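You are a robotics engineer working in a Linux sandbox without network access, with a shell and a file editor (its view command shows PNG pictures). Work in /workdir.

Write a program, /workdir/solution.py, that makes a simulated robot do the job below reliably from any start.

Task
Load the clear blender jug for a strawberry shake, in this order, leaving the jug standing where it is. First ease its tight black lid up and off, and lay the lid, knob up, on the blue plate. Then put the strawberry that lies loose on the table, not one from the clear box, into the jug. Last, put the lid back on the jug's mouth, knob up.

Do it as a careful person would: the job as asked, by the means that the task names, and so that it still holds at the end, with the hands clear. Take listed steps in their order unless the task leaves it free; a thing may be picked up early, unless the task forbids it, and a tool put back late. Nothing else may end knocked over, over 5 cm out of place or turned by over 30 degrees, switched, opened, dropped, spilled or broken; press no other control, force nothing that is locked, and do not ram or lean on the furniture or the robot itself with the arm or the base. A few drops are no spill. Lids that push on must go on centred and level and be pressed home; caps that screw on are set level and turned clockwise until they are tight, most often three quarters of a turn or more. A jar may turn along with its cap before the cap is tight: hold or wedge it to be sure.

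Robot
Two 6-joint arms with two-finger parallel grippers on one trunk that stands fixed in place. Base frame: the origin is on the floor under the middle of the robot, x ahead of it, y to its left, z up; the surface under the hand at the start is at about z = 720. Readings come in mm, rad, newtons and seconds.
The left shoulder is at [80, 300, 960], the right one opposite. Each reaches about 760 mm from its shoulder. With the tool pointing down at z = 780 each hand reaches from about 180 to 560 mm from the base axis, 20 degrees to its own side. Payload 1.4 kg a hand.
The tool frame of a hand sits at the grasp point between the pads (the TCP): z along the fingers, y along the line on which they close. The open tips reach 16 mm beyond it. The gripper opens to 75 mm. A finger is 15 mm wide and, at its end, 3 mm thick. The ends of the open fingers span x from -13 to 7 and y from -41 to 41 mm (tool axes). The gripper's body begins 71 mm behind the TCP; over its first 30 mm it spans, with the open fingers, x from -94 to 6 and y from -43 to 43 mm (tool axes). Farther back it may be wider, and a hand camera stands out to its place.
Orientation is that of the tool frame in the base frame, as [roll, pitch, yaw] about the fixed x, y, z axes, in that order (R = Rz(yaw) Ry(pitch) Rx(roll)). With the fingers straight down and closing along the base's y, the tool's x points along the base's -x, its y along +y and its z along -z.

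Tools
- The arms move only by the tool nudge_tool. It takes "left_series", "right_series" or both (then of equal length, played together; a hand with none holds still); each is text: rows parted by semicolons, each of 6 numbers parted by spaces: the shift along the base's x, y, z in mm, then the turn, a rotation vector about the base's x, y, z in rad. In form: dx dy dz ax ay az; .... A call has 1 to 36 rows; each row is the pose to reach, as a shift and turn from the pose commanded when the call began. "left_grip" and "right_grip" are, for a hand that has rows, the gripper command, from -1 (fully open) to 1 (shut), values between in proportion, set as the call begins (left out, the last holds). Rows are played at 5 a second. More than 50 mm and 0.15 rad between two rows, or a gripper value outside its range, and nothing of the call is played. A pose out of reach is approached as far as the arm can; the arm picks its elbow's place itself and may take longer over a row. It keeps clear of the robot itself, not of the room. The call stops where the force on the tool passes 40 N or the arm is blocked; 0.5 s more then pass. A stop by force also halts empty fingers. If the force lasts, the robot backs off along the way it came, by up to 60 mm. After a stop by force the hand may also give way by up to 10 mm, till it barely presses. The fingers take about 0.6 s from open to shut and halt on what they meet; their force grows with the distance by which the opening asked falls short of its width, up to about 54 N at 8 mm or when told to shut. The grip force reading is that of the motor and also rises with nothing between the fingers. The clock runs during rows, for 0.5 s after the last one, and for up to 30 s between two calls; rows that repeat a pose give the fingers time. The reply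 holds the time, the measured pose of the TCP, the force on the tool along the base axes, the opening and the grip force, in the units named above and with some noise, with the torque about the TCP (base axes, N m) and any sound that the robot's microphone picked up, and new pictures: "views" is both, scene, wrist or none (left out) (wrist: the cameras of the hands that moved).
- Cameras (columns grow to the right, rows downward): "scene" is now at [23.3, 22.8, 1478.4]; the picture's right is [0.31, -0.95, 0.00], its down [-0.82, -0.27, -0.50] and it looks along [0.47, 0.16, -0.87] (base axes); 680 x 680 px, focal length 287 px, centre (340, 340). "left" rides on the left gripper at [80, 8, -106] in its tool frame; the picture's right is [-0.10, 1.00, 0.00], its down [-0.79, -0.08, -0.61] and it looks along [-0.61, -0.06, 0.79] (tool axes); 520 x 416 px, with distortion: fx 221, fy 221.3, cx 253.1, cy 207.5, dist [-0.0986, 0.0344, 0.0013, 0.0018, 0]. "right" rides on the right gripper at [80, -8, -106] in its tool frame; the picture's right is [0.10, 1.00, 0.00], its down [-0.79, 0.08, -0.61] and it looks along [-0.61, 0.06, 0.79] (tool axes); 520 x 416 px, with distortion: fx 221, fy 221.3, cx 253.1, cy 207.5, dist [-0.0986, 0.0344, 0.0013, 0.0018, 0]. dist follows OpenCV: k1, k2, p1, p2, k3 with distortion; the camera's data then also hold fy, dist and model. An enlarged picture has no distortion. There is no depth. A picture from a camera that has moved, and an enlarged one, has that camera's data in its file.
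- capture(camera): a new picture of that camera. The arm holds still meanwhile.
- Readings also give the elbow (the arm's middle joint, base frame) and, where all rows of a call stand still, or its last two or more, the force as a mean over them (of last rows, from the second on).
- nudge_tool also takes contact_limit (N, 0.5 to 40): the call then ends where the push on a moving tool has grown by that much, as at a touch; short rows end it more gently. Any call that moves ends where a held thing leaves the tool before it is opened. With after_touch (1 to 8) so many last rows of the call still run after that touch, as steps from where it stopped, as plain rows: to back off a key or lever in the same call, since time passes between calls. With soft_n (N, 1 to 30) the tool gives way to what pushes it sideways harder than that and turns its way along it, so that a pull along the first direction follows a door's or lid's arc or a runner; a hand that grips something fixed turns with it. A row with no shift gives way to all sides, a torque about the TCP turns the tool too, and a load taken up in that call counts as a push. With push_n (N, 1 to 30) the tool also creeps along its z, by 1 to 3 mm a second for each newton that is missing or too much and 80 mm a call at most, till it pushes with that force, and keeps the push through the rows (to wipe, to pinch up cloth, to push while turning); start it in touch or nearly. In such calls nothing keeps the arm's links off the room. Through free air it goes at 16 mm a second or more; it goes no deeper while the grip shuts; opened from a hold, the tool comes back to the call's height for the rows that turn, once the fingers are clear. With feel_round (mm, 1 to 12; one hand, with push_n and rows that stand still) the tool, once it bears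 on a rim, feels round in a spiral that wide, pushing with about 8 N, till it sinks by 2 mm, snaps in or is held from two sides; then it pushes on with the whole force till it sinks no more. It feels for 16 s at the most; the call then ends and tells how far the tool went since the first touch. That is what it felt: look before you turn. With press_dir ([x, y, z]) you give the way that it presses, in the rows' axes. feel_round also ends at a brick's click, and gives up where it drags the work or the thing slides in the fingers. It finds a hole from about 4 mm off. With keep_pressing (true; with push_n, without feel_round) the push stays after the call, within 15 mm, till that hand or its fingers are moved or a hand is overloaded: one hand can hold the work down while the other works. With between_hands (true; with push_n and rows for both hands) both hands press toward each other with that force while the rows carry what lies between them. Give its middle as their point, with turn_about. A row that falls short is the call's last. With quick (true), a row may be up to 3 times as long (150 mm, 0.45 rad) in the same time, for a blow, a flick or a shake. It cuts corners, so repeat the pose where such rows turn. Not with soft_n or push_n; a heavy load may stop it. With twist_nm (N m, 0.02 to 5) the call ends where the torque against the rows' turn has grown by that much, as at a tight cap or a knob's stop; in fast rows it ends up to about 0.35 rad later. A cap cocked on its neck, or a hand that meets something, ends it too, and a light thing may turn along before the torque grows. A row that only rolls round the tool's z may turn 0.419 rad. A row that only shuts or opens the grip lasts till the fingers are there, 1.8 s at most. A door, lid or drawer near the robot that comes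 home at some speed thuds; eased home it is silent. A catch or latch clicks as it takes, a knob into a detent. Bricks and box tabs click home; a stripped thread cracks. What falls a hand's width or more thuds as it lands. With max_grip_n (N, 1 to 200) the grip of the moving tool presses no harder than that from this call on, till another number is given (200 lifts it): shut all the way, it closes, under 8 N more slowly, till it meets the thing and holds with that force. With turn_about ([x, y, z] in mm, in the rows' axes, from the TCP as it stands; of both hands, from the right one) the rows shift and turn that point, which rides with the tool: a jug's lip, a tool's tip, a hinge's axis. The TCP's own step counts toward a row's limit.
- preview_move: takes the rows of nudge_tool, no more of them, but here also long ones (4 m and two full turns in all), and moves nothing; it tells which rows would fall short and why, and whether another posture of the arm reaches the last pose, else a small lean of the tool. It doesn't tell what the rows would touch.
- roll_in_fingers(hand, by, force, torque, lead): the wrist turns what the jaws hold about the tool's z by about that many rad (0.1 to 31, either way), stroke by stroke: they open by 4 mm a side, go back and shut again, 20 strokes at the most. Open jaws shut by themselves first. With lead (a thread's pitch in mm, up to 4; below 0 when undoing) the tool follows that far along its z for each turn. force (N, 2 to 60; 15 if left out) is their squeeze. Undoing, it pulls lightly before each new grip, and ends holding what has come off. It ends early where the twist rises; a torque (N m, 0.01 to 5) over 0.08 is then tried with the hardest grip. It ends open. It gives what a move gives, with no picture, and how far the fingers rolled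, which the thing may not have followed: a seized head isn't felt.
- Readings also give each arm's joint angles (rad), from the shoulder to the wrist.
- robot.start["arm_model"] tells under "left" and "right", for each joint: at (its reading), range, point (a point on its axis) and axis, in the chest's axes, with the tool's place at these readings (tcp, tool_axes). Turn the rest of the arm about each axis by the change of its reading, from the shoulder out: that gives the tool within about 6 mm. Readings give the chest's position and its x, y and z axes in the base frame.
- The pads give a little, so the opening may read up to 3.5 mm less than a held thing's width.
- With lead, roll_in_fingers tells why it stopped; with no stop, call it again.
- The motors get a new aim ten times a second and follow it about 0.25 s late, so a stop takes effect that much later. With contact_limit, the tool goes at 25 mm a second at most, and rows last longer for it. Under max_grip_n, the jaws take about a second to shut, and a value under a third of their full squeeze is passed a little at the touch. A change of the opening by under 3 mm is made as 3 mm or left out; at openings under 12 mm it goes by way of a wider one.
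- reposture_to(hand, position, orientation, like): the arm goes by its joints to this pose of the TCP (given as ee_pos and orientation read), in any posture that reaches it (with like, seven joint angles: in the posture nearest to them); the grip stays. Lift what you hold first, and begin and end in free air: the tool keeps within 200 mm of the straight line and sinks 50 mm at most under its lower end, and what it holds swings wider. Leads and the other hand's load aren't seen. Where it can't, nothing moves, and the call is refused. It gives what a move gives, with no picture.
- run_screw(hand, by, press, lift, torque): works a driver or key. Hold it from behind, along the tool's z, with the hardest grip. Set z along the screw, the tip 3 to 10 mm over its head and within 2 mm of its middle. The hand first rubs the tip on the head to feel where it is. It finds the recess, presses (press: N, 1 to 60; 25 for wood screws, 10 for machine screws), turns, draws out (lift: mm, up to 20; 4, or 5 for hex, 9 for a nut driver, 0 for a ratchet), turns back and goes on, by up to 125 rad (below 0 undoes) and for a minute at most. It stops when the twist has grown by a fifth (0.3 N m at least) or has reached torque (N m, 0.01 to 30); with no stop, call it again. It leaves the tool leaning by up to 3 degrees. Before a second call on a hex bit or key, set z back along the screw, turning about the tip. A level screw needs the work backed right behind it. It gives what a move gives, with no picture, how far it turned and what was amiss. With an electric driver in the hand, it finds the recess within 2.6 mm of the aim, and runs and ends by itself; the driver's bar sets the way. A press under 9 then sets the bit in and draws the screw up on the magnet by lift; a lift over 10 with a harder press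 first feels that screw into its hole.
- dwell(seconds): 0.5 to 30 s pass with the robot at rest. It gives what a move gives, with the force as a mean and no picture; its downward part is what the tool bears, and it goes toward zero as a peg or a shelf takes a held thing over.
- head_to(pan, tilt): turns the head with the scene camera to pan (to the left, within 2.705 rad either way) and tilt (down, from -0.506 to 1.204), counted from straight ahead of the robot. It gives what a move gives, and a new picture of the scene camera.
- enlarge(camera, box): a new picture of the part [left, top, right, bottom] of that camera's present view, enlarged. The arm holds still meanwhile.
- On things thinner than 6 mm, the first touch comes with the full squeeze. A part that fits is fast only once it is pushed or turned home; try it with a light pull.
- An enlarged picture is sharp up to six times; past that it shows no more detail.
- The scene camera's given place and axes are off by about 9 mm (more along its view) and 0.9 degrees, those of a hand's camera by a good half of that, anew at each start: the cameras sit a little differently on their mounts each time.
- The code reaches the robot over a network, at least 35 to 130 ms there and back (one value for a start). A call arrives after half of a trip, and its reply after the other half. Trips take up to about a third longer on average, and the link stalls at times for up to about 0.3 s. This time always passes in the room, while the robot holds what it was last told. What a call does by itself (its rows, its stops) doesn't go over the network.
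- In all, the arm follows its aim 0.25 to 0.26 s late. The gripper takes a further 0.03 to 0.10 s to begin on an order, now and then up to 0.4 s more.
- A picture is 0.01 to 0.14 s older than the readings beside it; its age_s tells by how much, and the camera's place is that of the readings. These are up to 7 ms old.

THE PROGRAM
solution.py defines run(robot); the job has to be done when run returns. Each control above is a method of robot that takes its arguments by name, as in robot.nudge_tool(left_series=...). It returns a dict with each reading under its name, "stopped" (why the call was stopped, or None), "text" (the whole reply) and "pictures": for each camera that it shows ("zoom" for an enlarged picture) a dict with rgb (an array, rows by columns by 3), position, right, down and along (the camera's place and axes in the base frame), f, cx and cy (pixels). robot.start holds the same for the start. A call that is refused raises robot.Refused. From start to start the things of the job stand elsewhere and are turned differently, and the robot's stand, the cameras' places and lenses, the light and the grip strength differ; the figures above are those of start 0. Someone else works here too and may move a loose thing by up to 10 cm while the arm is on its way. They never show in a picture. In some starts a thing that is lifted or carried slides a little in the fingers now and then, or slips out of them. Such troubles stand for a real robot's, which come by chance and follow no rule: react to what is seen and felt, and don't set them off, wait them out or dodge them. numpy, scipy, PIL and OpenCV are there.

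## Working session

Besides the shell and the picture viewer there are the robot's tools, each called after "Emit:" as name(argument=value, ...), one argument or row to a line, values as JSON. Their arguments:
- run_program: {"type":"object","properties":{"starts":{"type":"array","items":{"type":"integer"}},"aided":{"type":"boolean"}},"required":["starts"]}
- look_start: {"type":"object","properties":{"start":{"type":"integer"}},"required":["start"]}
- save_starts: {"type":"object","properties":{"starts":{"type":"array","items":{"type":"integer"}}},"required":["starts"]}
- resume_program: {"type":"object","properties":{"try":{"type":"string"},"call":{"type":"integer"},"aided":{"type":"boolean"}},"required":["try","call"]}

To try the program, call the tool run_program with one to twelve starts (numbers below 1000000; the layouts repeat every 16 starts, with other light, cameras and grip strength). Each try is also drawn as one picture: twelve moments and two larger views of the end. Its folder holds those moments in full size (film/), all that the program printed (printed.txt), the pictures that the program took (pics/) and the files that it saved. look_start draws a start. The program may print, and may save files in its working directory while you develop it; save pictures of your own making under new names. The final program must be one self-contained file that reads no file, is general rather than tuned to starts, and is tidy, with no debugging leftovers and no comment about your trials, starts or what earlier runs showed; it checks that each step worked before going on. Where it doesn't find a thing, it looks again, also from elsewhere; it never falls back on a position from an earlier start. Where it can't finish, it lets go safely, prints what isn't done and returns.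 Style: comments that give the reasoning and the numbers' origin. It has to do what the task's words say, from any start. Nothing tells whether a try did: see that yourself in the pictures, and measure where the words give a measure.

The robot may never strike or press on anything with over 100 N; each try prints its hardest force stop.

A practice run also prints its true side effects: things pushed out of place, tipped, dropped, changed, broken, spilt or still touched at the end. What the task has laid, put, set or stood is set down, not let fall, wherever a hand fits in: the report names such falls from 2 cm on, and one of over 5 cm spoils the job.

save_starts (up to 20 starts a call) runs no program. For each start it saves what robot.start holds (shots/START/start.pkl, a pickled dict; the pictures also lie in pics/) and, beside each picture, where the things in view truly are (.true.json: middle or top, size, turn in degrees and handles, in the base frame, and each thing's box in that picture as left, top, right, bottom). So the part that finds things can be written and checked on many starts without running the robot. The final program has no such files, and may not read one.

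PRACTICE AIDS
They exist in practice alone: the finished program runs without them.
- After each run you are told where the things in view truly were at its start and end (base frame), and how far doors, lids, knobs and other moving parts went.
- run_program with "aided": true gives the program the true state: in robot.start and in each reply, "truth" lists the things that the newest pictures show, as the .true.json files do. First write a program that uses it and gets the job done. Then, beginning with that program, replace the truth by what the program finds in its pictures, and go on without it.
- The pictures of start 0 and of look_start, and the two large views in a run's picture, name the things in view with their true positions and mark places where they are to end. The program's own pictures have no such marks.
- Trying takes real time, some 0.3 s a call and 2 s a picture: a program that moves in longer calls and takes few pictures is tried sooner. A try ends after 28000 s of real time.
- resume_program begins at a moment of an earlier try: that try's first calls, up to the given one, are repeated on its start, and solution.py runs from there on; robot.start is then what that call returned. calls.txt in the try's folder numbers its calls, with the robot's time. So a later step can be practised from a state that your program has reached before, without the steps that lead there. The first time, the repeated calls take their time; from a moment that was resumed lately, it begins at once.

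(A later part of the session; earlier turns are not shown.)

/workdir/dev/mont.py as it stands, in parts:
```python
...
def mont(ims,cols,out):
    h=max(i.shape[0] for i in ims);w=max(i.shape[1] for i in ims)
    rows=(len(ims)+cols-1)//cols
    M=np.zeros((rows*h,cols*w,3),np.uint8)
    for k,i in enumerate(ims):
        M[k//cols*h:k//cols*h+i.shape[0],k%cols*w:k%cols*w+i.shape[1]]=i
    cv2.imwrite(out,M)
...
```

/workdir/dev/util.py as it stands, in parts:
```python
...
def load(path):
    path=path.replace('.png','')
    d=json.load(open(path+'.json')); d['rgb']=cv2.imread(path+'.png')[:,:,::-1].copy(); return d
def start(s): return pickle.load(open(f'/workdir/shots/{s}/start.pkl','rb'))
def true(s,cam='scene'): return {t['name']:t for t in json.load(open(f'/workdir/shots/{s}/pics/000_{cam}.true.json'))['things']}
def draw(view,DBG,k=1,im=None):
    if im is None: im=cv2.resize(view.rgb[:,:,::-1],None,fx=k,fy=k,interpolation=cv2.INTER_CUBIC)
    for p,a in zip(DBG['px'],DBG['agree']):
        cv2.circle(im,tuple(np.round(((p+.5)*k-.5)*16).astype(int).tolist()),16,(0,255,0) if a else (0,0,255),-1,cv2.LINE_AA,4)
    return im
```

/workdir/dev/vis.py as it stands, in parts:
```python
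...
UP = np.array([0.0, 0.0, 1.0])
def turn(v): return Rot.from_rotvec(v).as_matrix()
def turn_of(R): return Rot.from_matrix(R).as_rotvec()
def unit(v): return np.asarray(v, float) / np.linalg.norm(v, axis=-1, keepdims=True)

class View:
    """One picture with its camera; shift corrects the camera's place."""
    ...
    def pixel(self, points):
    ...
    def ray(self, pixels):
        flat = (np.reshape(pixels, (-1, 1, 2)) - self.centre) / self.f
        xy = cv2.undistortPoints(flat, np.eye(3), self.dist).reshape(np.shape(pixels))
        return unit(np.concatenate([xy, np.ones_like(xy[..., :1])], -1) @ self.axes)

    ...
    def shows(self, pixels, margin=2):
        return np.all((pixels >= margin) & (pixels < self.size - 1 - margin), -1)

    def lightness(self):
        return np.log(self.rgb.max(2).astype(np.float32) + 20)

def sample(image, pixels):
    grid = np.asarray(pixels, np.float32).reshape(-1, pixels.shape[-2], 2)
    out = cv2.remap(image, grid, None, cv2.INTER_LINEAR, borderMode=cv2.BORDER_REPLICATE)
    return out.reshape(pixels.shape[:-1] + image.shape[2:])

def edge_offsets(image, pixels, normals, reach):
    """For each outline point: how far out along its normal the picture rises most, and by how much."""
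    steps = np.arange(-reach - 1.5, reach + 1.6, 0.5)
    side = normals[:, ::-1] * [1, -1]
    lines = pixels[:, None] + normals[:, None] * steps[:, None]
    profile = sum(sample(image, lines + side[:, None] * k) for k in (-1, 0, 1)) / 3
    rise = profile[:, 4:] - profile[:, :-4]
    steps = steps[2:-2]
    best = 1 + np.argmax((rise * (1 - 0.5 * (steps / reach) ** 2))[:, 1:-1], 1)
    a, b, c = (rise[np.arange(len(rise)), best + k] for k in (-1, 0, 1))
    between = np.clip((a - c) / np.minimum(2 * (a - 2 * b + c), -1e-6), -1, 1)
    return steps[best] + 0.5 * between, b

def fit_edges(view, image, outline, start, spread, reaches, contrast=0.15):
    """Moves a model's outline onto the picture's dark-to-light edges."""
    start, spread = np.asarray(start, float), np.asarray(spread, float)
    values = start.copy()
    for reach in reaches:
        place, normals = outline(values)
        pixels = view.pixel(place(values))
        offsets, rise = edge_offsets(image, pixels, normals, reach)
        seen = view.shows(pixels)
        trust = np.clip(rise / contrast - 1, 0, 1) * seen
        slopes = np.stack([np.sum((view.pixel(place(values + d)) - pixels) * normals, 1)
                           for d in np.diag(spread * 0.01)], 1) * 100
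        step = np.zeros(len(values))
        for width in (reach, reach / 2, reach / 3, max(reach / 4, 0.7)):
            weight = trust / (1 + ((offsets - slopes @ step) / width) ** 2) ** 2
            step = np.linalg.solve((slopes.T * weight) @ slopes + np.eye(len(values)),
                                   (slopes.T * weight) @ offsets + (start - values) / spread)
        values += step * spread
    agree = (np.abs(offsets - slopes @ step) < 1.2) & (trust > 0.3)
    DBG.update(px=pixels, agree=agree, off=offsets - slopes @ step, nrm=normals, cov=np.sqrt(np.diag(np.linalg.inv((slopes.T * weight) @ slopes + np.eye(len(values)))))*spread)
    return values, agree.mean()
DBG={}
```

View /workdir/dev/m.png

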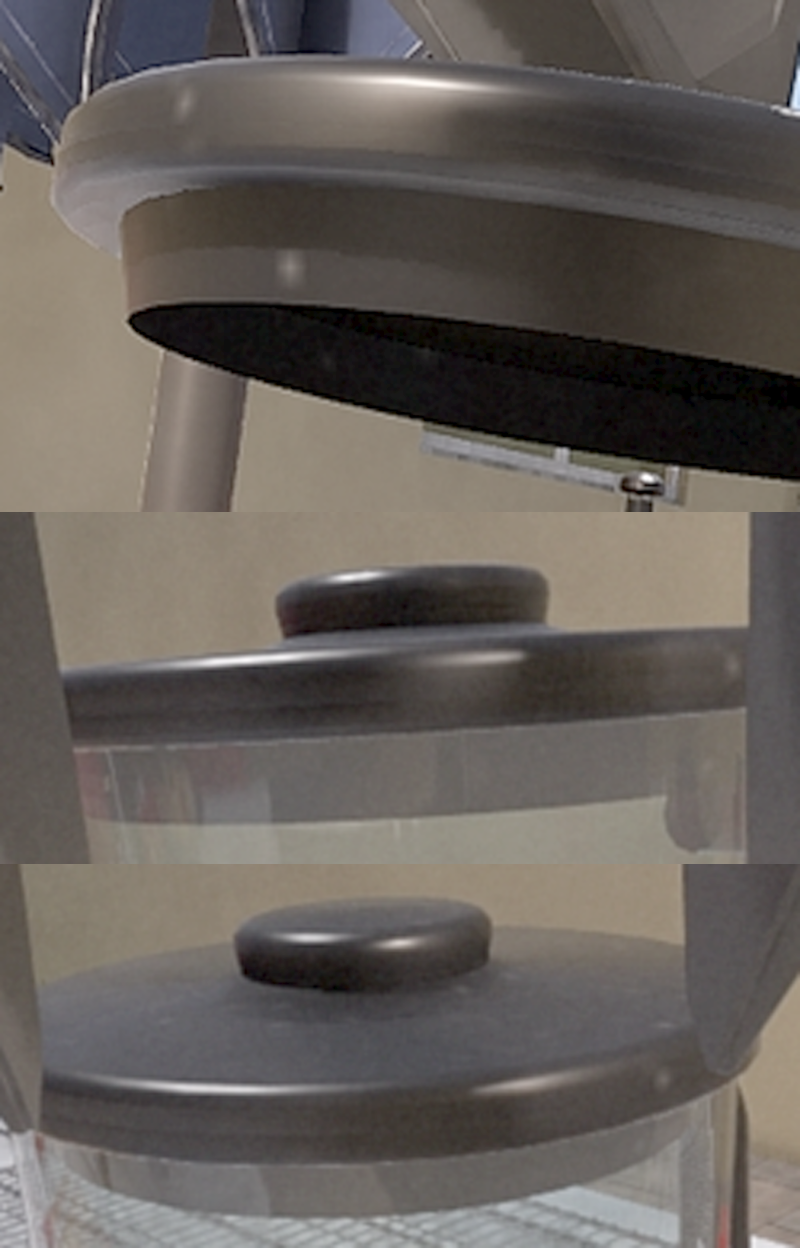

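```bash
cd /workdir; cat >> dev/vis.py <<'E'
def revolve(profile, count=90):
    angle = np.linspace(0, 2 * np.pi, count, endpoint=False)
    return np.array([[r * np.cos(a), r * np.sin(a), z] for r, z in profile for a in angle])
LID = revolve([(71.5, 0), (73.5, 2), (73.5, 6), (72, 8.8), (69, 10.3), (24, 16)])
FOOT = revolve([(50, 0), (50, 28)])
PLATE = revolve([(99, 17), (99, 20)])

def silhouette(view, points):
    pixels = view.pixel(points)
    index = cv2.convexHull(pixels.astype(np.float32), returnPoints=False).ravel()
    hull = pixels[index]
    normals = unit(np.roll(hull, -1, 0) - np.roll(hull, 1, 0))[:, ::-1] * [1, -1]
    return index, normals * np.sign(np.sum(normals * (hull - hull.mean(0))))

def lean(values): return turn([values[3], values[4], 0.0])

def fit_body(view, image, body, start, spread, reaches, rotation=lean, contrast=0.12):
    def outline(values):
        index, normals = silhouette(view, body @ rotation(values).T + values[:3])
        return (lambda v: body[index] @ rotation(v).T + v[:3]), normals
    return fit_edges(view, image, outline, start, spread, reaches, contrast)

def search_body(view, image, inside, body, guess, shifts, band=6.0):
    index, _ = silhouette(view, body + guess)
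    rim = body[index][np.linspace(0, len(index) - 1, 40).astype(int)]
    outward = unit(rim * [1, 1, 0]) * band
    places = guess + shifts[:, None]
    inner, outer = view.pixel(places + rim - outward), view.pixel(places + rim + outward)
    rise = np.clip((sample(image, outer) - sample(image, inner)) / 0.4, 0, 1)
    core = sample(inside, view.pixel(places + rim[::2] * [0.6, 0.6, 1])).mean(1)
    score = np.where(view.shows(outer), rise * sample(inside, inner), 0.2).mean(1) * (0.5 + 0.5 * core)
    return guess + shifts[np.argmax(score)], score.max()

def grid(x, y, step, heights=(0,)):
    return np.array([[a, b, c] for a in np.arange(-x, x + 1, step) for b in np.arange(-y, y + 1, step) for c in heights], float)

def blueness(rgb):
    r, g, b = rgb.astype(np.float32).transpose(2, 0, 1)
    return (b - r) / (b + 20)
def redness(rgb):
    r, g, b = rgb.astype(np.float32).transpose(2, 0, 1)
    return (r - np.maximum(g, b)) / (r + 20)
def blackness(rgb):
    value = rgb.max(2).astype(np.float32)
    return np.clip((150 - value) / 60, 0, 1) * np.clip((0.4 - np.maximum(blueness(rgb), redness(rgb))) / 0.15, 0, 1)
E
cat > dev/t.py <<'E'
from vis import *; from util import *
import vis,time
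for s in range(16):
    v=View(start(s)['pictures']['scene']); T=true(s); t=time.time()
    c,sc=search_body(v,cv2.GaussianBlur(v.lightness(),(0,0),.8),blackness(v.rgb),LID,np.array([520,0,925.]),grid(280,450,5))
    x,q=fit_body(v,v.lightness(),LID,np.r_[c,0,0],[10,10,.1,1e-3,1e-3],(4,2,2))
    b=blueness(v.rgb)
    c2,sc2=search_body(v,-b,np.clip((b-.25)/.15,0,1),PLATE,np.array([520,0,720.]),grid(280,600,8),10)
    x2,q2=fit_body(v,-b,PLATE,np.r_[c2,0,0],[10,10,.1,1e-3,1e-3],(4,2,2))
    print(s,'lid',(x[:3]-T['blender lid']['centre'])[:2],'%.2f %.2f'%(sc,q),'plate',(x2[:3]-T['side plate']['centre'])[:2],'%.2f %.2f  %.1fs'%(sc2,q2,time.time()-t))
ims=[]
for f,tr in (('003_start14/pics/001_zoom',[482,-12,925]),('007_start14/pics/010_zoom',[482,-12,925]),('007_start14/pics/022_zoom',[481,-4,974]),('007_start14/pics/005_left',[482,-12,925]),('007_start14/pics/007_left',[482,-12,925]),('007_start14/pics/019_left',[481,-4,974]),('007_start14/pics/036_left',[490,292,739]),('007_start14/pics/033_left',[490,292,739])):
    p=load('/workdir/runs/'+f); sh=np.zeros(3)
    if 'left' in f:
        C=np.array([p['right'],p['down'],p['along']]); Ct=np.array([[-.1,1,0],[-.79,-.08,-.61],[-.61,-.06,.79]]); sh=-C.T@Ct@[-7.16,-.61,4.52]
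    v=View(p,sh); L=cv2.GaussianBlur(v.lightness(),(0,0),1)
    c,sc=search_body(v,L,blackness(v.rgb),LID,np.array(tr,float),grid(40,40,4,range(-24,25,4)),5)
    x,q=fit_body(v,v.lightness(),LID,np.r_[c,0,0],[10,10,10,.08,.08],(16,10,6,4,3,2))
    print(f,c-tr,'%.2f'%sc,x[:3]-tr,np.degrees(x[3:]),'%.2f'%q,vis.DBG['cov']*[1,1,1,57,57],vis.DBG['off'][vis.DBG['agree']].std())
    im=draw(v,vis.DBG); ims.append(im[:416,100:620] if 'zoom' in f else im)
mont(ims,3,'m.png')
E
cd dev; python3 t.py
```

```text
0 lid [  5.68 -12.09] 0.85 0.87 plate [ 6.73 -5.14] 0.96 0.87  0.3s
1 lid [ 3.83 -0.2 ] 0.89 1.00 plate [ 6.61 10.2 ] 0.67 0.64  0.2s
2 lid [10.44 -2.3 ] 0.84 1.00 plate [ 10.44 -12.3 ] 0.42 0.57  0.2s
3 lid [18.08  4.87] 0.88 0.97 plate [15.12  7.11] 1.00 1.00  0.2s
4 lid [9.48 2.94] 0.83 0.99 plate [9.41 3.14] 0.95 0.98  0.2s
5 lid [3.83 2.68] 0.88 0.63 plate [-9.36  0.89] 0.95 0.96  0.2s
6 lid [1.39 6.3 ] 0.90 0.95 plate [2.7  7.27] 0.97 0.95  0.3s
7 lid [ 1.24 -1.08] 0.82 1.00 plate [-6.37 -0.99] 0.90 0.96  0.2s
8 lid [-13.29  -1.66] 0.88 0.98 plate [-14.82  -3.98] 0.84 0.86  0.2s
9 lid [ 0.7  -0.76] 0.89 1.00 plate [-0.8  -2.89] 0.96 1.00  0.3s
10 lid [-3.43 11.26] 0.90 0.93 plate [-4.93 10.22] 0.93 0.93  0.2s
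11 lid [14.28  8.64] 0.90 1.00 plate [13.55 15.15] 0.92 0.93  0.2s
12 lid [-13.64   7.4 ] 0.89 0.98 plate [-20.36  -1.3 ] 0.87 0.80  0.2s
13 lid [5.81 5.44] 0.89 1.00 plate [-1.19  4.41] 0.33 0.42  0.2s
14 lid [ 9.17 -1.53] 0.81 0.66 plate [9.97 2.82] 0.90 0.92  0.2s
15 lid [-10.04   4.49] 0.88 1.00 plate [-12.59   5.75] 0.98 0.96  0.3s
003_start14/pics/001_zoom [-8.  0. 20.] 0.88 [-0.08 -1.79 11.95] [-0.04 -1.15] 0.94 [0.61 0.09 0.73 0.18 0.17] 0.4495160459641718
007_start14/pics/010_zoom [24. -4. -4.] 0.62 [ 5.81 -2.08 10.35] [-0.75  3.74] 0.35 [0.94 0.13 0.94 0.4  0.38] 0.4748032722588973
007_start14/pics/022_zoom [ 8. -4.  4.] 0.78 [ 0.41 -1.88 11.44] [0.89 0.23] 0.69 [0.6  0.08 0.59 0.17 0.26] 0.4268642652993516
007_start14/pics/005_left [-4. -8. 16.] 0.84 [ -2.8  -10.27  12.3 ] [-2.32 -3.37] 0.92 [0.28 0.26 0.21 0.19 0.18] 0.44759882119061484
007_start14/pics/007_left [-8. -8. 12.] 0.65 [ -2.98 -10.38  12.43] [-2.89 -3.78] 0.69 [0.26 0.25 0.18 0.21 0.22] 0.5377786071236638
007_start14/pics/019_left [-4. -8. 12.] 0.69 [-2.14 -7.45 13.3 ] [-4.03 -3.67] 0.52 [0.29 0.29 0.21 0.25 0.23] 0.6414436918784117
007_start14/pics/036_left [ 4.  0. 12.] 0.87 [ 4.45 -1.01  9.34] [ 0.52 -3.  ] 0.80 [0.28 0.15 0.3  0.26 0.35] 0.37939569502057463
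007_start14/pics/033_left [-4.  0.  8.] 0.70 [-1.6  -2.13  8.06] [-0.2  -3.42] 0.59 [0.4  0.22 0.15 0.17 0.24] 0.4735791517307487
```

View /workdir/dev/m.png

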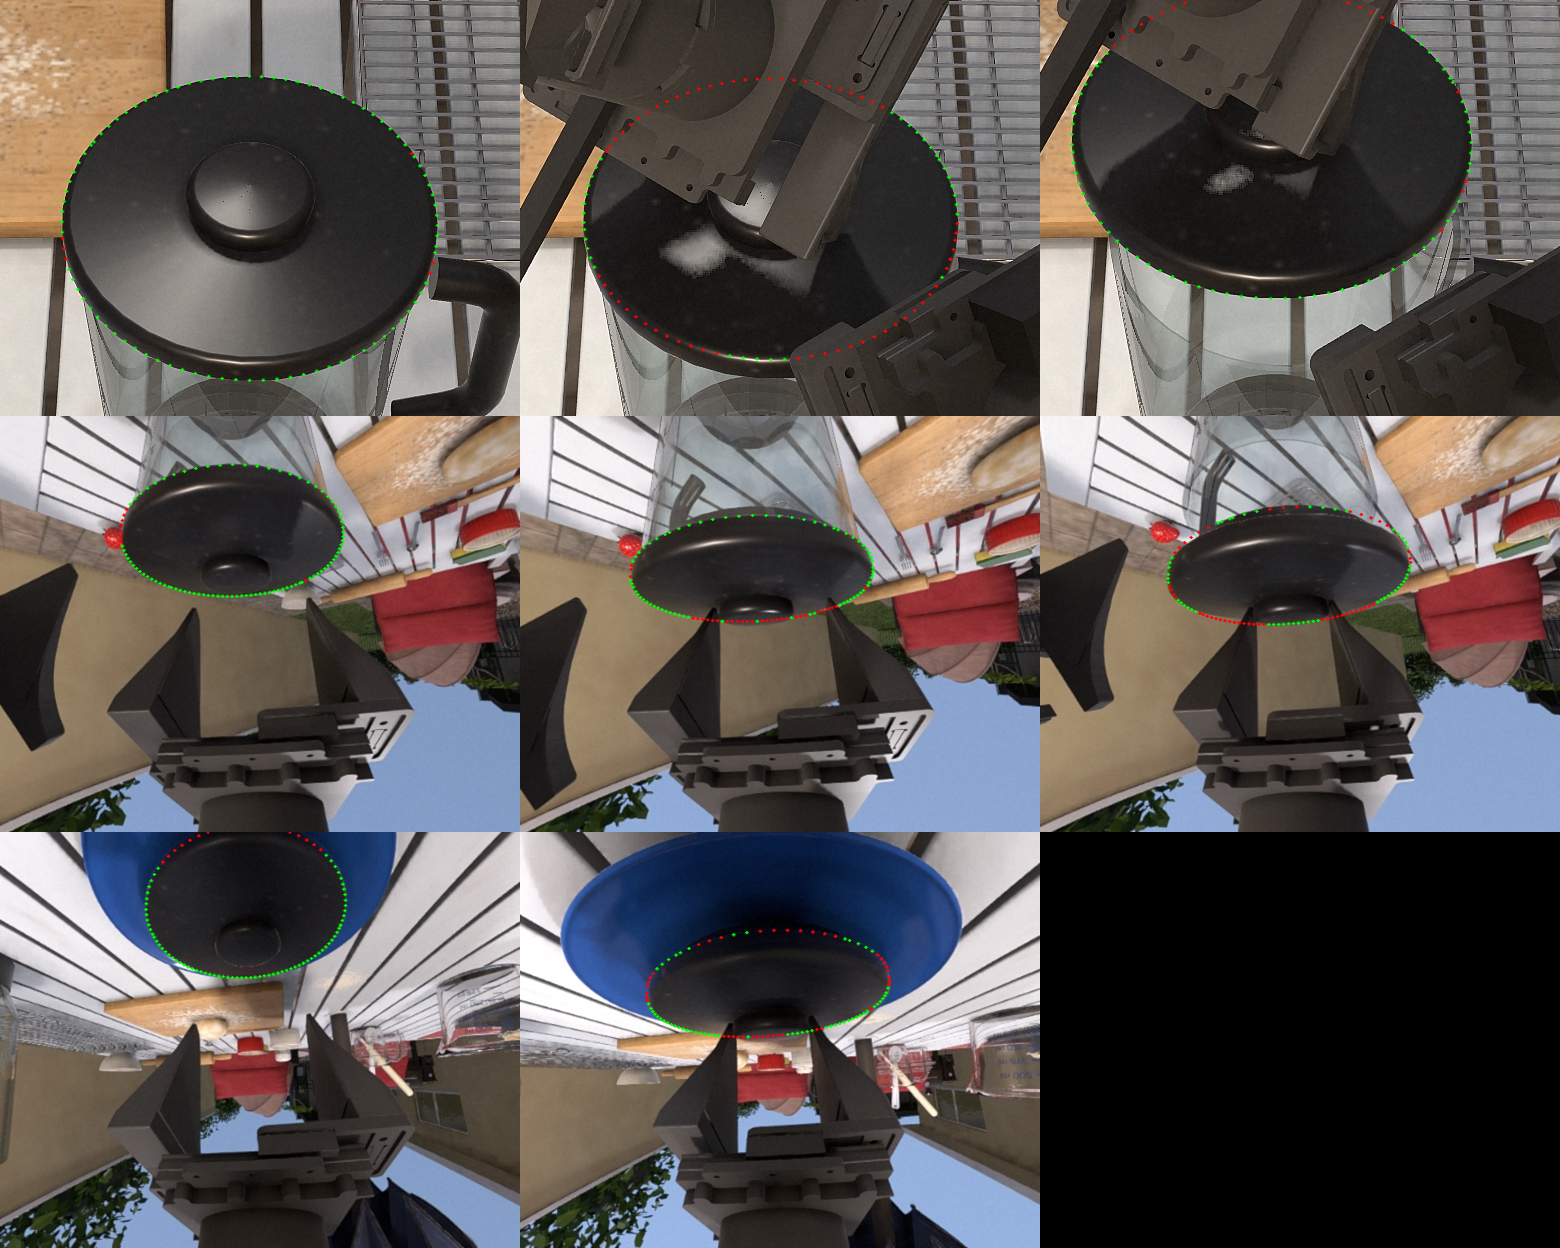

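```bash
cd /workdir; python3 - <<'E'
s=open('dev/vis.py').read()
s=s.replace('''        return np.log(self.rgb.max(2).astype(np.float32) + 20)
''','''        rgb = cv2.GaussianBlur(self.rgb.astype(np.float32), (0, 0), 0.7) + 20
        return np.log(rgb.max(2)) + 1 - rgb.min(2) / rgb.max(2)
''')
a=s.index('def edge_offsets'); b=s.index('def fit_edges')
s=s[:a]+'''def edge_offsets(image, pixels, normals, reach, wide=6):
    """For each outline point: how far out along its normal the picture steps up, and by how much."""
    steps = np.arange(-reach - wide - 0.5, reach + wide + 0.6, 0.5)
    side = normals[:, ::-1] * [1, -1]
    lines = pixels[:, None] + normals[:, None] * steps[:, None]
    profile = sum(sample(image, lines + side[:, None] * k) for k in (-1, 0, 1)) / 3
    n = 2 * wide
    window = np.lib.stride_tricks.sliding_window_view(profile, 2 * n + 1, axis=1)
    sharp = window[..., n + 2] - window[..., n - 2]
    lasting = window[..., n + 3:].min(-1) - np.median(window[..., :n - 1], -1)
    steps = steps[n:-n]
    merit = np.sqrt(np.maximum(sharp, 0) * np.maximum(lasting, 0)) * (1 - 0.5 * (steps / reach) ** 2)
    best = 1 + np.argmax(merit[:, 1:-1], 1)
    each = np.arange(len(best))
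    a, b, c = (sharp[each, best + k] for k in (-1, 0, 1))
    between = np.clip((a - c) / np.minimum(2 * (a - 2 * b + c), -1e-6), -1, 1)
    return steps[best] + 0.5 * between, np.minimum(b, lasting[each, best])

'''+s[b:]
a=s.index('LID = ');b=s.index('def silhouette')
s=s[:a]+'''LID_TOP = revolve([(71.5, 0), (73.5, 2), (73.5, 6), (72, 8.8), (69, 10.3), (24, 16)])
KNOB = revolve([(23.5, 16), (25, 22), (24, 25.5), (20, 26.7)], 30)
SKIRT = revolve([(63, 0), (62, -12)])
LID=[LID_TOP,KNOB]; LID_OFF=[LID_TOP,KNOB,SKIRT]
FOOT = [revolve([(50, 0), (50, 28)])]
PLATE = [revolve([(99, 17), (99, 20)])]

'''+s[b:]
a=s.index('def fit_body');b=s.index('def search_body')
s=s[:a]+'''def fit_body(view, image, parts, start, spread, reaches, rotation=lean, contrast=0.1):
    def outline(values):
        placed = [part @ rotation(values).T + values[:3] for part in parts]
        found = [silhouette(view, points) for points in placed]
        hulls = [view.pixel(points[index]).astype(np.float32) for points, (index, _) in zip(placed, found)]
        free = np.array([all(cv2.pointPolygonTest(other, p.tolist(), True) < -1.5 for other in hulls if other is not hull)
                         for hull in hulls for p in hull])
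        points = np.vstack([part[index] for part, (index, _) in zip(parts, found)])[free]
        return (lambda v: points @ rotation(v).T + v[:3]), np.vstack([n for _, n in found])[free]
    return fit_edges(view, image, outline, start, spread, reaches, contrast)

'''+s[b:]
open('dev/vis.py','w').write(s)
E
cat > dev/t.py <<'E'
from vis import *; from util import *
import vis,time
ims=[]
def vw(f):
    p=load('/workdir/runs/'+f); sh=np.zeros(3)
    if 'left' in f:
        C=np.array([p['right'],p['down'],p['along']]); Ct=np.array([[-.1,1,0],[-.79,-.08,-.61],[-.61,-.06,.79]]); sh=-C.T@Ct@[-7.16,-.61,4.52]
    return View(p,sh)
for f,tr,M in (('003_start14/pics/001_zoom',[482,-12,925],LID),('007_start14/pics/010_zoom',[482,-12,925],LID),('007_start14/pics/022_zoom',[481,-4,974],LID_OFF),('007_start14/pics/005_left',[482,-12,925],LID),('007_start14/pics/007_left',[482,-12,925],LID),('007_start14/pics/019_left',[481,-4,974],LID_OFF),('007_start14/pics/027_left',[483,291,793],LID_OFF),('007_start14/pics/036_left',[490,292,739],LID_OFF),('007_start14/pics/033_left',[490,292,739],LID_OFF)):
    v=vw(f); L=cv2.GaussianBlur(v.lightness(),(0,0),1)
    c,sc=search_body(v,L,blackness(v.rgb),LID_TOP,np.array(tr,float),grid(40,40,4,range(-24,25,4)),5)
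    x,q=fit_body(v,v.lightness(),M,np.r_[c,0,0],[10,10,10,.08,.08],(16,10,6,4,3,2))
    print(f,c-tr,'%.2f'%sc,x[:3]-tr,np.degrees(x[3:]),'%.2f'%q,vis.DBG['cov']*[1,1,1,57,57],'%.2f'%vis.DBG['off'][vis.DBG['agree']].std())
    im=draw(v,vis.DBG)
    if '010' in f or '019' in f or '033' in f: ims.append(im[:416,100:620] if 'zoom' in f else im)
v=vw('003_start14/pics/001_zoom')
for name,px in (('up in',(535,280)),('up corner',(603,285)),('low corner',(578,405)),('low in',(497,418))):
    r=v.ray(np.array(px,float)); ax=np.array([482,-13.8,0]); n=np.array([np.sin(np.radians(-93)),-np.cos(np.radians(-93)),0]); P=v.eye+r*((ax-v.eye)@n)/(r@n); print(name,np.hypot(*(P-ax)[:2]),P[2]-12)
for f in ('003_start14/pics/001_zoom','008_start14/pics/063_zoom'):
  v=vw(f)
  for r,h in ((50,28),(49,28),(49,24),(48,26),(49,26),(50,24)):
    x,q=fit_body(v,v.lightness(),[revolve([(r,0),(r,h)])],[482,-13,732,0,0],[10,10,.1,1e-3,1e-3],(12,6,4,3,2)); print(r,h,x[:3],q)
  ims.append(draw(v,vis.DBG)[264:,100:620])
for f in ('027_left','033_left','036_left'):
    v=vw('007_start14/pics/'+f); b=blueness(v.rgb)
    x,q=fit_body(v,-b,PLATE,[481,291,729,0,-.05],[10,10,10,.08,.08],(20,12,6,4,3,2)); print(f,x[:3],np.degrees(x[3:]),q,vis.DBG['cov']*[1,1,1,57,57])
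    if '033' in f: ims.append(draw(v,vis.DBG))
mont(ims,3,'m.png')
E
cd dev; python3 t.py
```

```text
003_start14/pics/001_zoom [-12.   0.  24.] 0.90 [ 0.42 -1.83 11.3 ] [-0.06 -1.17] 0.94 [0.62 0.09 0.74 0.18 0.17] 0.45
007_start14/pics/010_zoom [24. -4. -4.] 0.63 [ 5.57 -2.3  10.53] [-0.4   4.22] 0.35 [1.01 0.13 0.99 0.41 0.42] 0.53
007_start14/pics/022_zoom [ 4. -4.  8.] 0.78 [ 0.88 -1.94 10.86] [0.87 0.3 ] 0.66 [0.62 0.08 0.62 0.17 0.27] 0.42
007_start14/pics/005_left [  0. -12.  16.] 0.87 [  2.41 -12.44  12.74] [-1.14 -0.02] 0.66 [0.56 0.29 0.27 0.32 0.31] 0.57
007_start14/pics/007_left [-8. -8. 12.] 0.70 [ -3.3  -10.24  11.97] [-2.45 -3.27] 0.66 [0.28 0.27 0.18 0.19 0.19] 0.50
007_start14/pics/019_left [-4. -8. 12.] 0.72 [-2.66 -7.66 13.03] [-1.43 -1.43] 0.71 [0.28 0.23 0.15 0.2  0.22] 0.51
007_start14/pics/027_left [-4.  0.  8.] 0.89 [ 0.28 -0.98  7.7 ] [-0.15 -1.88] 0.70 [0.33 0.18 0.18 0.18 0.25] 0.56
007_start14/pics/036_left [ 4.  0. 12.] 0.88 [ 4.02 -0.93  8.77] [ 0.58 -3.87] 0.88 [0.32 0.17 0.31 0.26 0.29] 0.47
007_start14/pics/033_left [0. 0. 8.] 0.74 [-1.09 -2.05  7.87] [-0.17 -3.25] 0.70 [0.39 0.19 0.18 0.16 0.28] 0.60
up in 76.52061102612147 898.034873680418
up corner 104.19673519273256 897.0795966044818
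low corner 105.82426209670894 810.486782917444
low in 70.93380626299232 796.5796301983772
50 28 [481.56 -13.97 732.  ] 0.358695652173913
49 28 [480.57 -14.41 732.  ] 0.30434782608695654
49 24 [480.57 -14.39 732.  ] 0.31521739130434784
48 26 [479.68 -15.01 732.  ] 0.25
49 26 [480.57 -14.41 732.  ] 0.30434782608695654
50 24 [481.56 -14.02 732.  ] 0.3695652173913043
50 28 [480.76 -10.88 732.  ] 0.34782608695652173
49 28 [479.77 -11.29 732.  ] 0.2717391304347826
49 24 [479.76 -11.25 732.  ] 0.2826086956521739
48 26 [478.8  -11.66 732.  ] 0.2391304347826087
49 26 [479.77 -11.32 732.  ] 0.2826086956521739
50 24 [480.76 -10.87 732.  ] 0.34782608695652173
027_left [485.08 290.67 728.03] [ 1.15 -2.9 ] 0.34782608695652173 [0.25 0.17 0.28 0.25 0.8 ]
033_left [481.68 289.92 726.36] [ 0.66 -1.84] 0.532608695652174 [0.18 0.11 0.21 0.1  0.21]
036_left [485.12 290.51 728.53] [ 0.77 -2.86] 0.4891304347826087 [0.49 0.29 0.34 0.31 0.59]
```

View /workdir/dev/m.png

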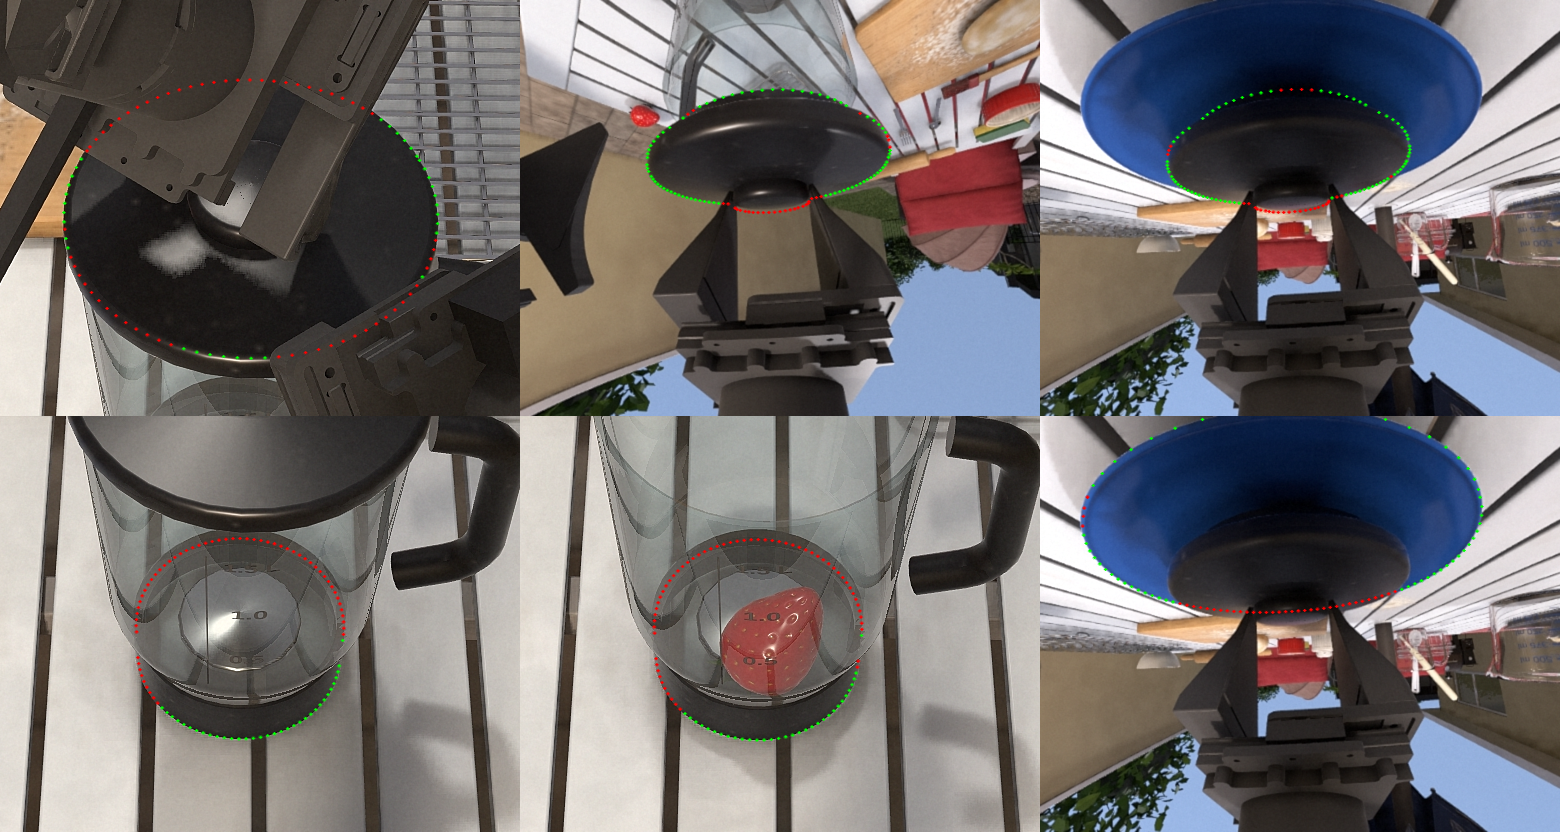

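```bash
cd /workdir; python3 - <<'E'
s=open('dev/vis.py').read()
a=s.index('def search_body');b=s.index('def grid')
s=s[:a]+'''def search_body(view, image, inside, body, guess, shifts, band=6.0, count=4):
    index, _ = silhouette(view, body + guess)
    rim = body[index][np.linspace(0, len(index) - 1, 40).astype(int)]
    outward = unit(rim * [1, 1, 0]) * band
    places = guess + shifts[:, None]
    inner, outer = view.pixel(places + rim - outward), view.pixel(places + rim + outward)
    rise = np.clip((sample(image, outer) - sample(image, inner)) / 0.4, 0, 1)
    core = sample(inside, view.pixel(places + rim[::2] * [0.6, 0.6, 1])).mean(1)
    score = np.where(view.shows(outer), rise * sample(inside, inner), 0.2).mean(1) * (0.5 + 0.5 * core)
    best = []
    for _ in range(count):
        best.append(shifts[np.argmax(score)])
        score[np.linalg.norm(shifts - best[-1], axis=1) < 1.5 * band] = -1
    return [guess + shift for shift in best]

'''+s[b:]
s=s.replace("grid = np.asarray(pixels, np.float32).reshape(-1, pixels.shape[-2], 2)\n    out = cv2.remap(image, grid, None, cv2.INTER_LINEAR, borderMode=cv2.BORDER_REPLICATE)\n    return out.reshape(pixels.shape[:-1] + image.shape[2:])",
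"where = np.asarray(pixels, np.float32).reshape(-1, pixels.shape[-2], 2)\n    out = [cv2.remap(image, where[i:i + 30000], None, cv2.INTER_LINEAR, borderMode=cv2.BORDER_REPLICATE)\n           for i in range(0, len(where), 30000)]\n    return np.vstack(out).reshape(pixels.shape[:-1])")
s=s.replace("FOOT = [revolve([(50, 0), (50, 28)])]","FOOT = [revolve([(51, 0)])]")
open('dev/vis.py','w').write(s)
E
cat > dev/main.py <<'E'

TABLE = 720.0
MOUTH = TABLE + 205
FINGER = np.array([[-35.3, 37.5, -29.9], [-3.2, 37.5, 14.6], [8.8, 38.8, 17.0], [7.4, 45.1, -11.2], [8.2, 60.7, -51.2]])
TIP = np.array([8.0, 0.0, 16.5])

class Trouble(Exception):
    pass

def best_fit(view, image, inside, parts, guess, shifts, spread, tilt=(0, 0), band=5.0, rotation=lean):
    scale = view.f[0] / np.linalg.norm(guess - view.eye)
    soft = cv2.GaussianBlur(image, (0, 0), max(0.6, 0.25 * band * scale))
    reach = max(4, int(1.6 * band * scale))
    reaches = sorted({reach, max(3, reach * 2 // 3), max(3, reach // 2)}, reverse=True) + [4, 4, 3, 3, 2]
    fits = [fit_body(view, image, parts, np.r_[place, tilt], spread, reaches, rotation)
            for place in search_body(view, soft, inside, parts[0], np.asarray(guess, float), shifts, band)]
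    return max(fits, key=lambda fit: fit[1])

def fit_lid(view, guess, across, heights, parts=LID_OFF, tilt=(0, 0), step=4):
    return best_fit(view, view.lightness(), blackness(view.rgb), parts, guess, grid(across, across, step, heights),
                    [10, 10, 10, 0.08, 0.08], tilt)

def fit_plate(view, guess, shifts, spread):
    blue = cv2.GaussianBlur(blueness(view.rgb), (0, 0), 0.7)
    return best_fit(view, -blue, np.clip((blue - 0.25) / 0.15, 0, 1), PLATE, guess, shifts, spread, band=8)

def hand_rotation(heading, tilt):
    return turn([0, 0, heading]) @ turn([0, -tilt, 0]) @ np.diag([-1.0, 1.0, -1.0])

class Arm:
    def __init__(self, robot, side):
        self.robot, self.side = robot, side
        self.sign = 1 if side == "left" else -1
        model = robot.start["arm_model"][side]
        chest, axes = np.array(robot.start["chest position"]), np.array(robot.start["chest axes"])
        self.used = [i for i, (low, high) in enumerate(model["range"]) if high > low]
        self.home = np.array(model["at"])[self.used]
        self.limits = np.array(model["range"])[self.used]
        self.pivots = np.array(model["point"])[self.used] @ axes + chest
        self.hinges = unit(np.array(model["axis"])[self.used] @ axes)
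        self.home_pos = np.array(model["tcp"]) @ axes + chest
        self.home_rot = Rot.from_matrix((np.array(model["tool_axes"]) @ axes).T).as_matrix()
        self.bend = np.eye(3)
        self.camera_shift = np.zeros(3)
        self.read(robot.start)
        self.aim_pos, self.aim_rot = self.pos.copy(), self.read_rot.copy()

    def read(self, reply):
        self.pos = np.array(reply[self.side + "_ee_pos"], float)
        self.read_rot = Rot.from_euler("xyz", reply[self.side + "_orientation"]).as_matrix()
        self.width = reply[self.side + "_gripper_width"]
        self.force = np.array(reply[self.side + "_wrist_force"], float)
        self.joints = np.array(reply[self.side + "_joint angles"])[self.used]

    @property
    def rot(self):
        return self.read_rot @ self.bend

    def forward(self, joints):
        rot, shift, pivots, hinges = np.eye(3), np.zeros(3), [], []
        for hinge, pivot, angle in zip(self.hinges, self.pivots, joints - self.home):
            pivots.append(rot @ pivot + shift)
            hinges.append(rot @ hinge)
            step = turn(hinge * angle)
            shift, rot = rot @ (pivot - step @ pivot) + shift, rot @ step
        pos = rot @ self.home_pos + shift
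        return pos, rot @ self.home_rot, np.c_[np.cross(hinges, pos - np.array(pivots)), hinges].T

    def reaches(self, pos, rot):
        joints, scale = self.home.copy(), np.array([1, 1, 1, 200, 200, 200.0])
        low, high = self.limits[:, 0] + 0.08, self.limits[:, 1] - 0.08
        high[2] = min(high[2], ELBOW_MAX)
        for _ in range(40):
            at, facing, slopes = self.forward(joints)
            miss = np.r_[pos - at, turn_of(rot @ self.bend.T @ facing.T)] * scale
            if np.linalg.norm(miss) < 0.5:
                return True
            slopes = slopes * scale[:, None]
            step = np.linalg.solve(slopes.T @ slopes + 25 * np.eye(6), slopes.T @ miss)
            joints = np.clip(joints + step * min(1, 0.3 / np.abs(step).max()), low, high)
        return False

    def heading_to(self, point):
        return np.arctan2(point[1] - self.pivots[0][1], point[0] - self.pivots[0][0])

    def shift(self, by=(0, 0, 0), twist=(0, 0, 0), step=30.0, hold=0, grip=None, **options):
        total = np.r_[by, twist].astype(float)
        count = int(np.ceil(max(np.linalg.norm(by) / step, np.linalg.norm(twist) / 0.11, 1)))
        count = min(count, 36 - hold)
        rows = [total * min(1, (i + 1) / count) for i in range(count + hold)]
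        options[self.side + "_series"] = "; ".join(" ".join("%.4f" % v for v in row) for row in rows)
        if grip is not None:
            options[self.side + "_grip"] = float(np.clip(1 - grip / 37.5, -1, 1))
        reply = self.robot.nudge_tool(**options)
        self.read(reply)
        if reply["stopped"]:
            self.aim_pos, self.aim_rot = self.pos.copy(), self.read_rot.copy()
        else:
            self.aim_pos, self.aim_rot = self.aim_pos + total[:3], turn(total[3:]) @ self.aim_rot
        LOG(self.side, 't', reply['t'], 'pos', self.pos, 'lag', self.pos - self.aim_pos, np.degrees(turn_of(self.read_rot @ self.aim_rot.T)), 'f', self.force, 'w', self.width, reply['stopped'] or '')
        return reply["stopped"]

    def go(self, pos, rot=None, **options):
        twist = np.zeros(3) if rot is None else turn_of(rot @ self.bend.T @ self.aim_rot.T)
        return self.shift(pos - self.aim_pos, twist, **options)

    def trim(self, pos, rot, **options):
        return self.shift(pos - self.pos, turn_of(rot @ self.rot.T), **options)

    def view_of(self, picture):
        view = View(picture, self.read_rot @ self.camera_shift)
        back = self.rot @ self.read_rot.T
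        view.eye = self.pos + back @ (view.eye - self.pos)
        view.axes = view.axes @ back.T
        return view

    def look(self):
        reply = self.robot.capture(camera=self.side)
        if self.side + "_ee_pos" in reply:
            self.read(reply)
        return self.view_of(reply["pictures"][self.side])

    def find_camera(self, view):
        share = np.linspace(0, 1, 14)[:, None]
        pieces = [(0, 1, share), (2, 3, np.linspace(0.15, 0.9, 6)[:, None]), (3, 4, share[1:])]
        points = np.vstack([FINGER[a] + (FINGER[b] - FINGER[a]) * t for a, b, t in pieces])
        along = np.vstack([np.tile(unit(FINGER[b] - FINGER[a]), (len(t), 1)) for a, b, t in pieces])
        points, along = np.vstack([points, points * [1, -1, 1]]), np.vstack([along, along * [-1, 1, -1]])
        def place(values, extra=0):
            return self.pos + (points + extra + values) @ self.rot.T
        def outline(values):
            return place, unit(view.pixel(place(values, along)) - view.pixel(place(values)))[:, ::-1] * [1, -1]
        values, agree = fit_edges(view, view.lightness(), outline, np.zeros(3), [6, 6, 6], (18, 12, 8, 4, 3), 0.1)
        LOG('camera', self.side, values, agree)
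        if agree > 0.7:
            self.camera_shift = self.camera_shift - values
        return agree > 0.7

    def level(self, tilt):
        self.bend = self.read_rot.T @ turn([-tilt[0], -tilt[1], 0]) @ self.rot

    def park(self):
        if self.pos[2] < 1000:
            self.go(np.r_[self.pos[:2], 1015], self.rot)
        self.go(np.array([260, 400 * self.sign, 1015.0]), hand_rotation(0.35 * self.sign, 0.4), step=40)

ELBOW_MAX = 2.75

class Job:
    def __init__(self, robot):
        self.robot = robot
        self.left, self.right = Arm(robot, "left"), Arm(robot, "right")
        self.wide = View(robot.start["pictures"]["scene"])

    def overview(self):
        self.wide = View(self.robot.capture(camera="scene")["pictures"]["scene"])
        return self.wide

    def close_up(self, point, radius):
        middle = self.wide.pixel(point)
        half = max(self.wide.size[0] / 12, radius * self.wide.f[0] / ((point - self.wide.eye) @ self.wide.axes[2]))
        middle = np.clip(middle, half, self.wide.size - half)
        box = np.round(np.r_[middle - half, middle + half]).tolist()
        return View(self.robot.enlarge(camera="scene", box=box)["pictures"]["zoom"])

    def find_foot(self, view, guess, across):
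        return best_fit(view, view.lightness(), blackness(view.rgb), FOOT, guess, grid(across, across, 2), [5, 5, 0.01, 1e-4, 1e-4], band=3)

    def survey(self):
        view = self.overview()
        lid, agree = best_fit(view, view.lightness(), blackness(view.rgb), LID, np.array([520, 0, MOUTH]), grid(280, 450, 5), [10, 10, 0.1, 1e-3, 1e-3], band=6)
        LOG('lid', lid, agree)
        self.plate, agree = fit_plate(view, np.array([520, 0, TABLE]), grid(280, 600, 8), [10, 10, 0.1, 1e-3, 1e-3])
        LOG('plate', self.plate, agree)
        view = self.close_up(lid[:3] - 70 * UP, 150)
        ray = unit(lid[:3] - view.eye)
        self.seat, agree = best_fit(view, view.lightness(), blackness(view.rgb), LID, lid[:3], np.arange(-40, 41, 4)[:, None] * ray, [10, 10, 10, 0.03, 0.03])
        LOG('seat', self.seat[:3], np.degrees(self.seat[3:]), agree)
        self.foot, agree = self.find_foot(view, self.seat[:3] - 205 * UP, 12)
        LOG('foot', self.foot[:3], agree)
        self.jug = lid[:3]

    def lid_tilt(self, arm):
        for tilt in np.radians([45, 48, 51, 54, 57, 60]):
            if arm.reaches(self.jug + 105 * UP, hand_rotation(arm.heading_to(self.jug), tilt)):
                return tilt
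        raise Trouble("the jug is out of reach")

    def take_lid(self, arm, guess, seated):
        heading = arm.heading_to(guess)
        rot = hand_rotation(heading, self.tilt)
        parts = LID if seated else LID_OFF
        arm.go(guess + 72 * UP - rot @ TIP, rot, hold=1, grip=75)
        lid, agree = fit_lid(arm.look(), guess + 5 * UP, 40, range(-20, 21, 5), parts)
        LOG('hover', lid[:3], np.degrees(lid[3:]), agree)
        if seated:
            before = arm.rot
            arm.level(lid[3:])
            lid = np.r_[arm.pos + arm.rot @ before.T @ (lid[:3] - arm.pos), 0, 0]
        for height in (40, 24, 15.5, 15.5):
            rot = lean(lid) @ hand_rotation(heading, self.tilt)
            arm.trim(lid[:3] + lean(lid) @ (height * UP) - rot @ TIP, rot, step=8, hold=1)
            lid, agree = fit_lid(arm.look(), lid[:3], 6, (-4, 0, 4), parts, lid[3:], 3)
            miss = lean(lid).T @ (arm.pos + arm.rot @ TIP - lid[:3])
            LOG('near', lid[:3], np.degrees(lid[3:]), agree, 'tip', miss)
            if height < 20 and np.hypot(*miss[:2]) < 2.5 and miss[2] < 17.5:
                break
        arm.shift(grip=0, hold=3, max_grip_n=200)
        lid, agree = fit_lid(arm.look(), lid[:3], 6, (-4, 0, 4), parts, lid[3:], 3)
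        LOG('held', lid[:3], np.degrees(lid[3:]), agree)
        return lid

    def run(self):
        for arm in (self.left, self.right):
            arm.find_camera(arm.view_of(self.robot.start["pictures"][arm.side]))
            arm.park()
        self.survey()
        arm = self.left
        self.tilt = self.lid_tilt(arm)
        LOG('tilt', np.degrees(self.tilt))
        lid = self.take_lid(arm, self.jug, True)
        pos, rot = arm.pos.copy(), arm.rot
        for k in range(8):
            arm.trim(np.r_[pos[:2], arm.pos[2] + 8], rot, step=3)
            if arm.pos[2] - pos[2] > 16: break
        view = self.close_up(self.jug - 60 * UP, 160)
        LOG('foot', self.find_foot(view, self.foot[:3], 20))
        LOG('head lid', fit_lid(view, self.seat[:3] + arm.pos - pos, 6, (-4, 0, 4), step=3))
        arm.shift(30 * UP, step=10, hold=1)
        view = self.close_up(self.jug - 50 * UP, 170)
        LOG('foot', self.find_foot(view, self.foot[:3], 20))
        LOG('head lid', fit_lid(view, self.seat[:3] + arm.pos - pos, 6, (-4, 0, 4), step=3))
        LOG('hand lid', fit_lid(arm.look(), lid[:3] + arm.pos - pos, 6, (-4, 0, 4), step=3))

def run(robot):
    Job(robot).run()
E
cat > dev/tail.py <<'E'

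# ---- development wrapper
import pickle as _pk
np.set_printoptions(precision=1, suppress=True, linewidth=200)
def LOG(*a):
    def f(x):
        if isinstance(x,tuple): return ' '.join(str(f(y)) for y in x)
        if isinstance(x,np.ndarray) and x.shape==(5,): return '%s %s'%(x[:3],np.degrees(x[3:]))
        return '%.2f'%x if isinstance(x,float) else x
    print(*[f(x) for x in a])
class _Logged:
    def __init__(s,robot):
        s.r=robot; s.start=robot.start; s.Refused=robot.Refused; s.log=[('start',{},s.strip(robot.start))]; s.n=0
    def strip(s,r):
        d=dict(r)
        if 'pictures' in d: d['pictures']={k:{a:b for a,b in p.items() if a!='rgb'} for k,p in d['pictures'].items()}
        return d
    def __getattr__(s,n):
        def f(**k):
            r=getattr(s.r,n)(**k); s.log.append((n,k,s.strip(r))); s.n+=1
            if n in ('capture','enlarge'):
                print('  #%d'%s.n,n,k['camera'],'|',' | '.join('%s %s t%s y%s'%(t['name'].split()[-1],[int(c) for c in t['centre']],t.get('tilt'),int(t.get('yaw',0))) for t in r.get('truth') or [] if t['name'] in ('blender lid','blender jug','strawberry','side plate')))
            for l in r['text'].split('\n'):
                if l.startswith('heard'): print('     ',l)
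            return r
        return f
_run=run
def run(robot):
    L=_Logged(robot)
    try: _run(L)
    finally:
        _pk.dump(L.log,open('log.pkl','wb')); print('.\n'*0,end='')
E
cat > dev/build.sh <<'E'
cd /workdir; cat dev/vis.py dev/main.py dev/tail.py > solution.py; python3 -c "import ast;ast.parse(open('solution.py').read())"
E
sh dev/build.sh
```

```text
(no output)
```

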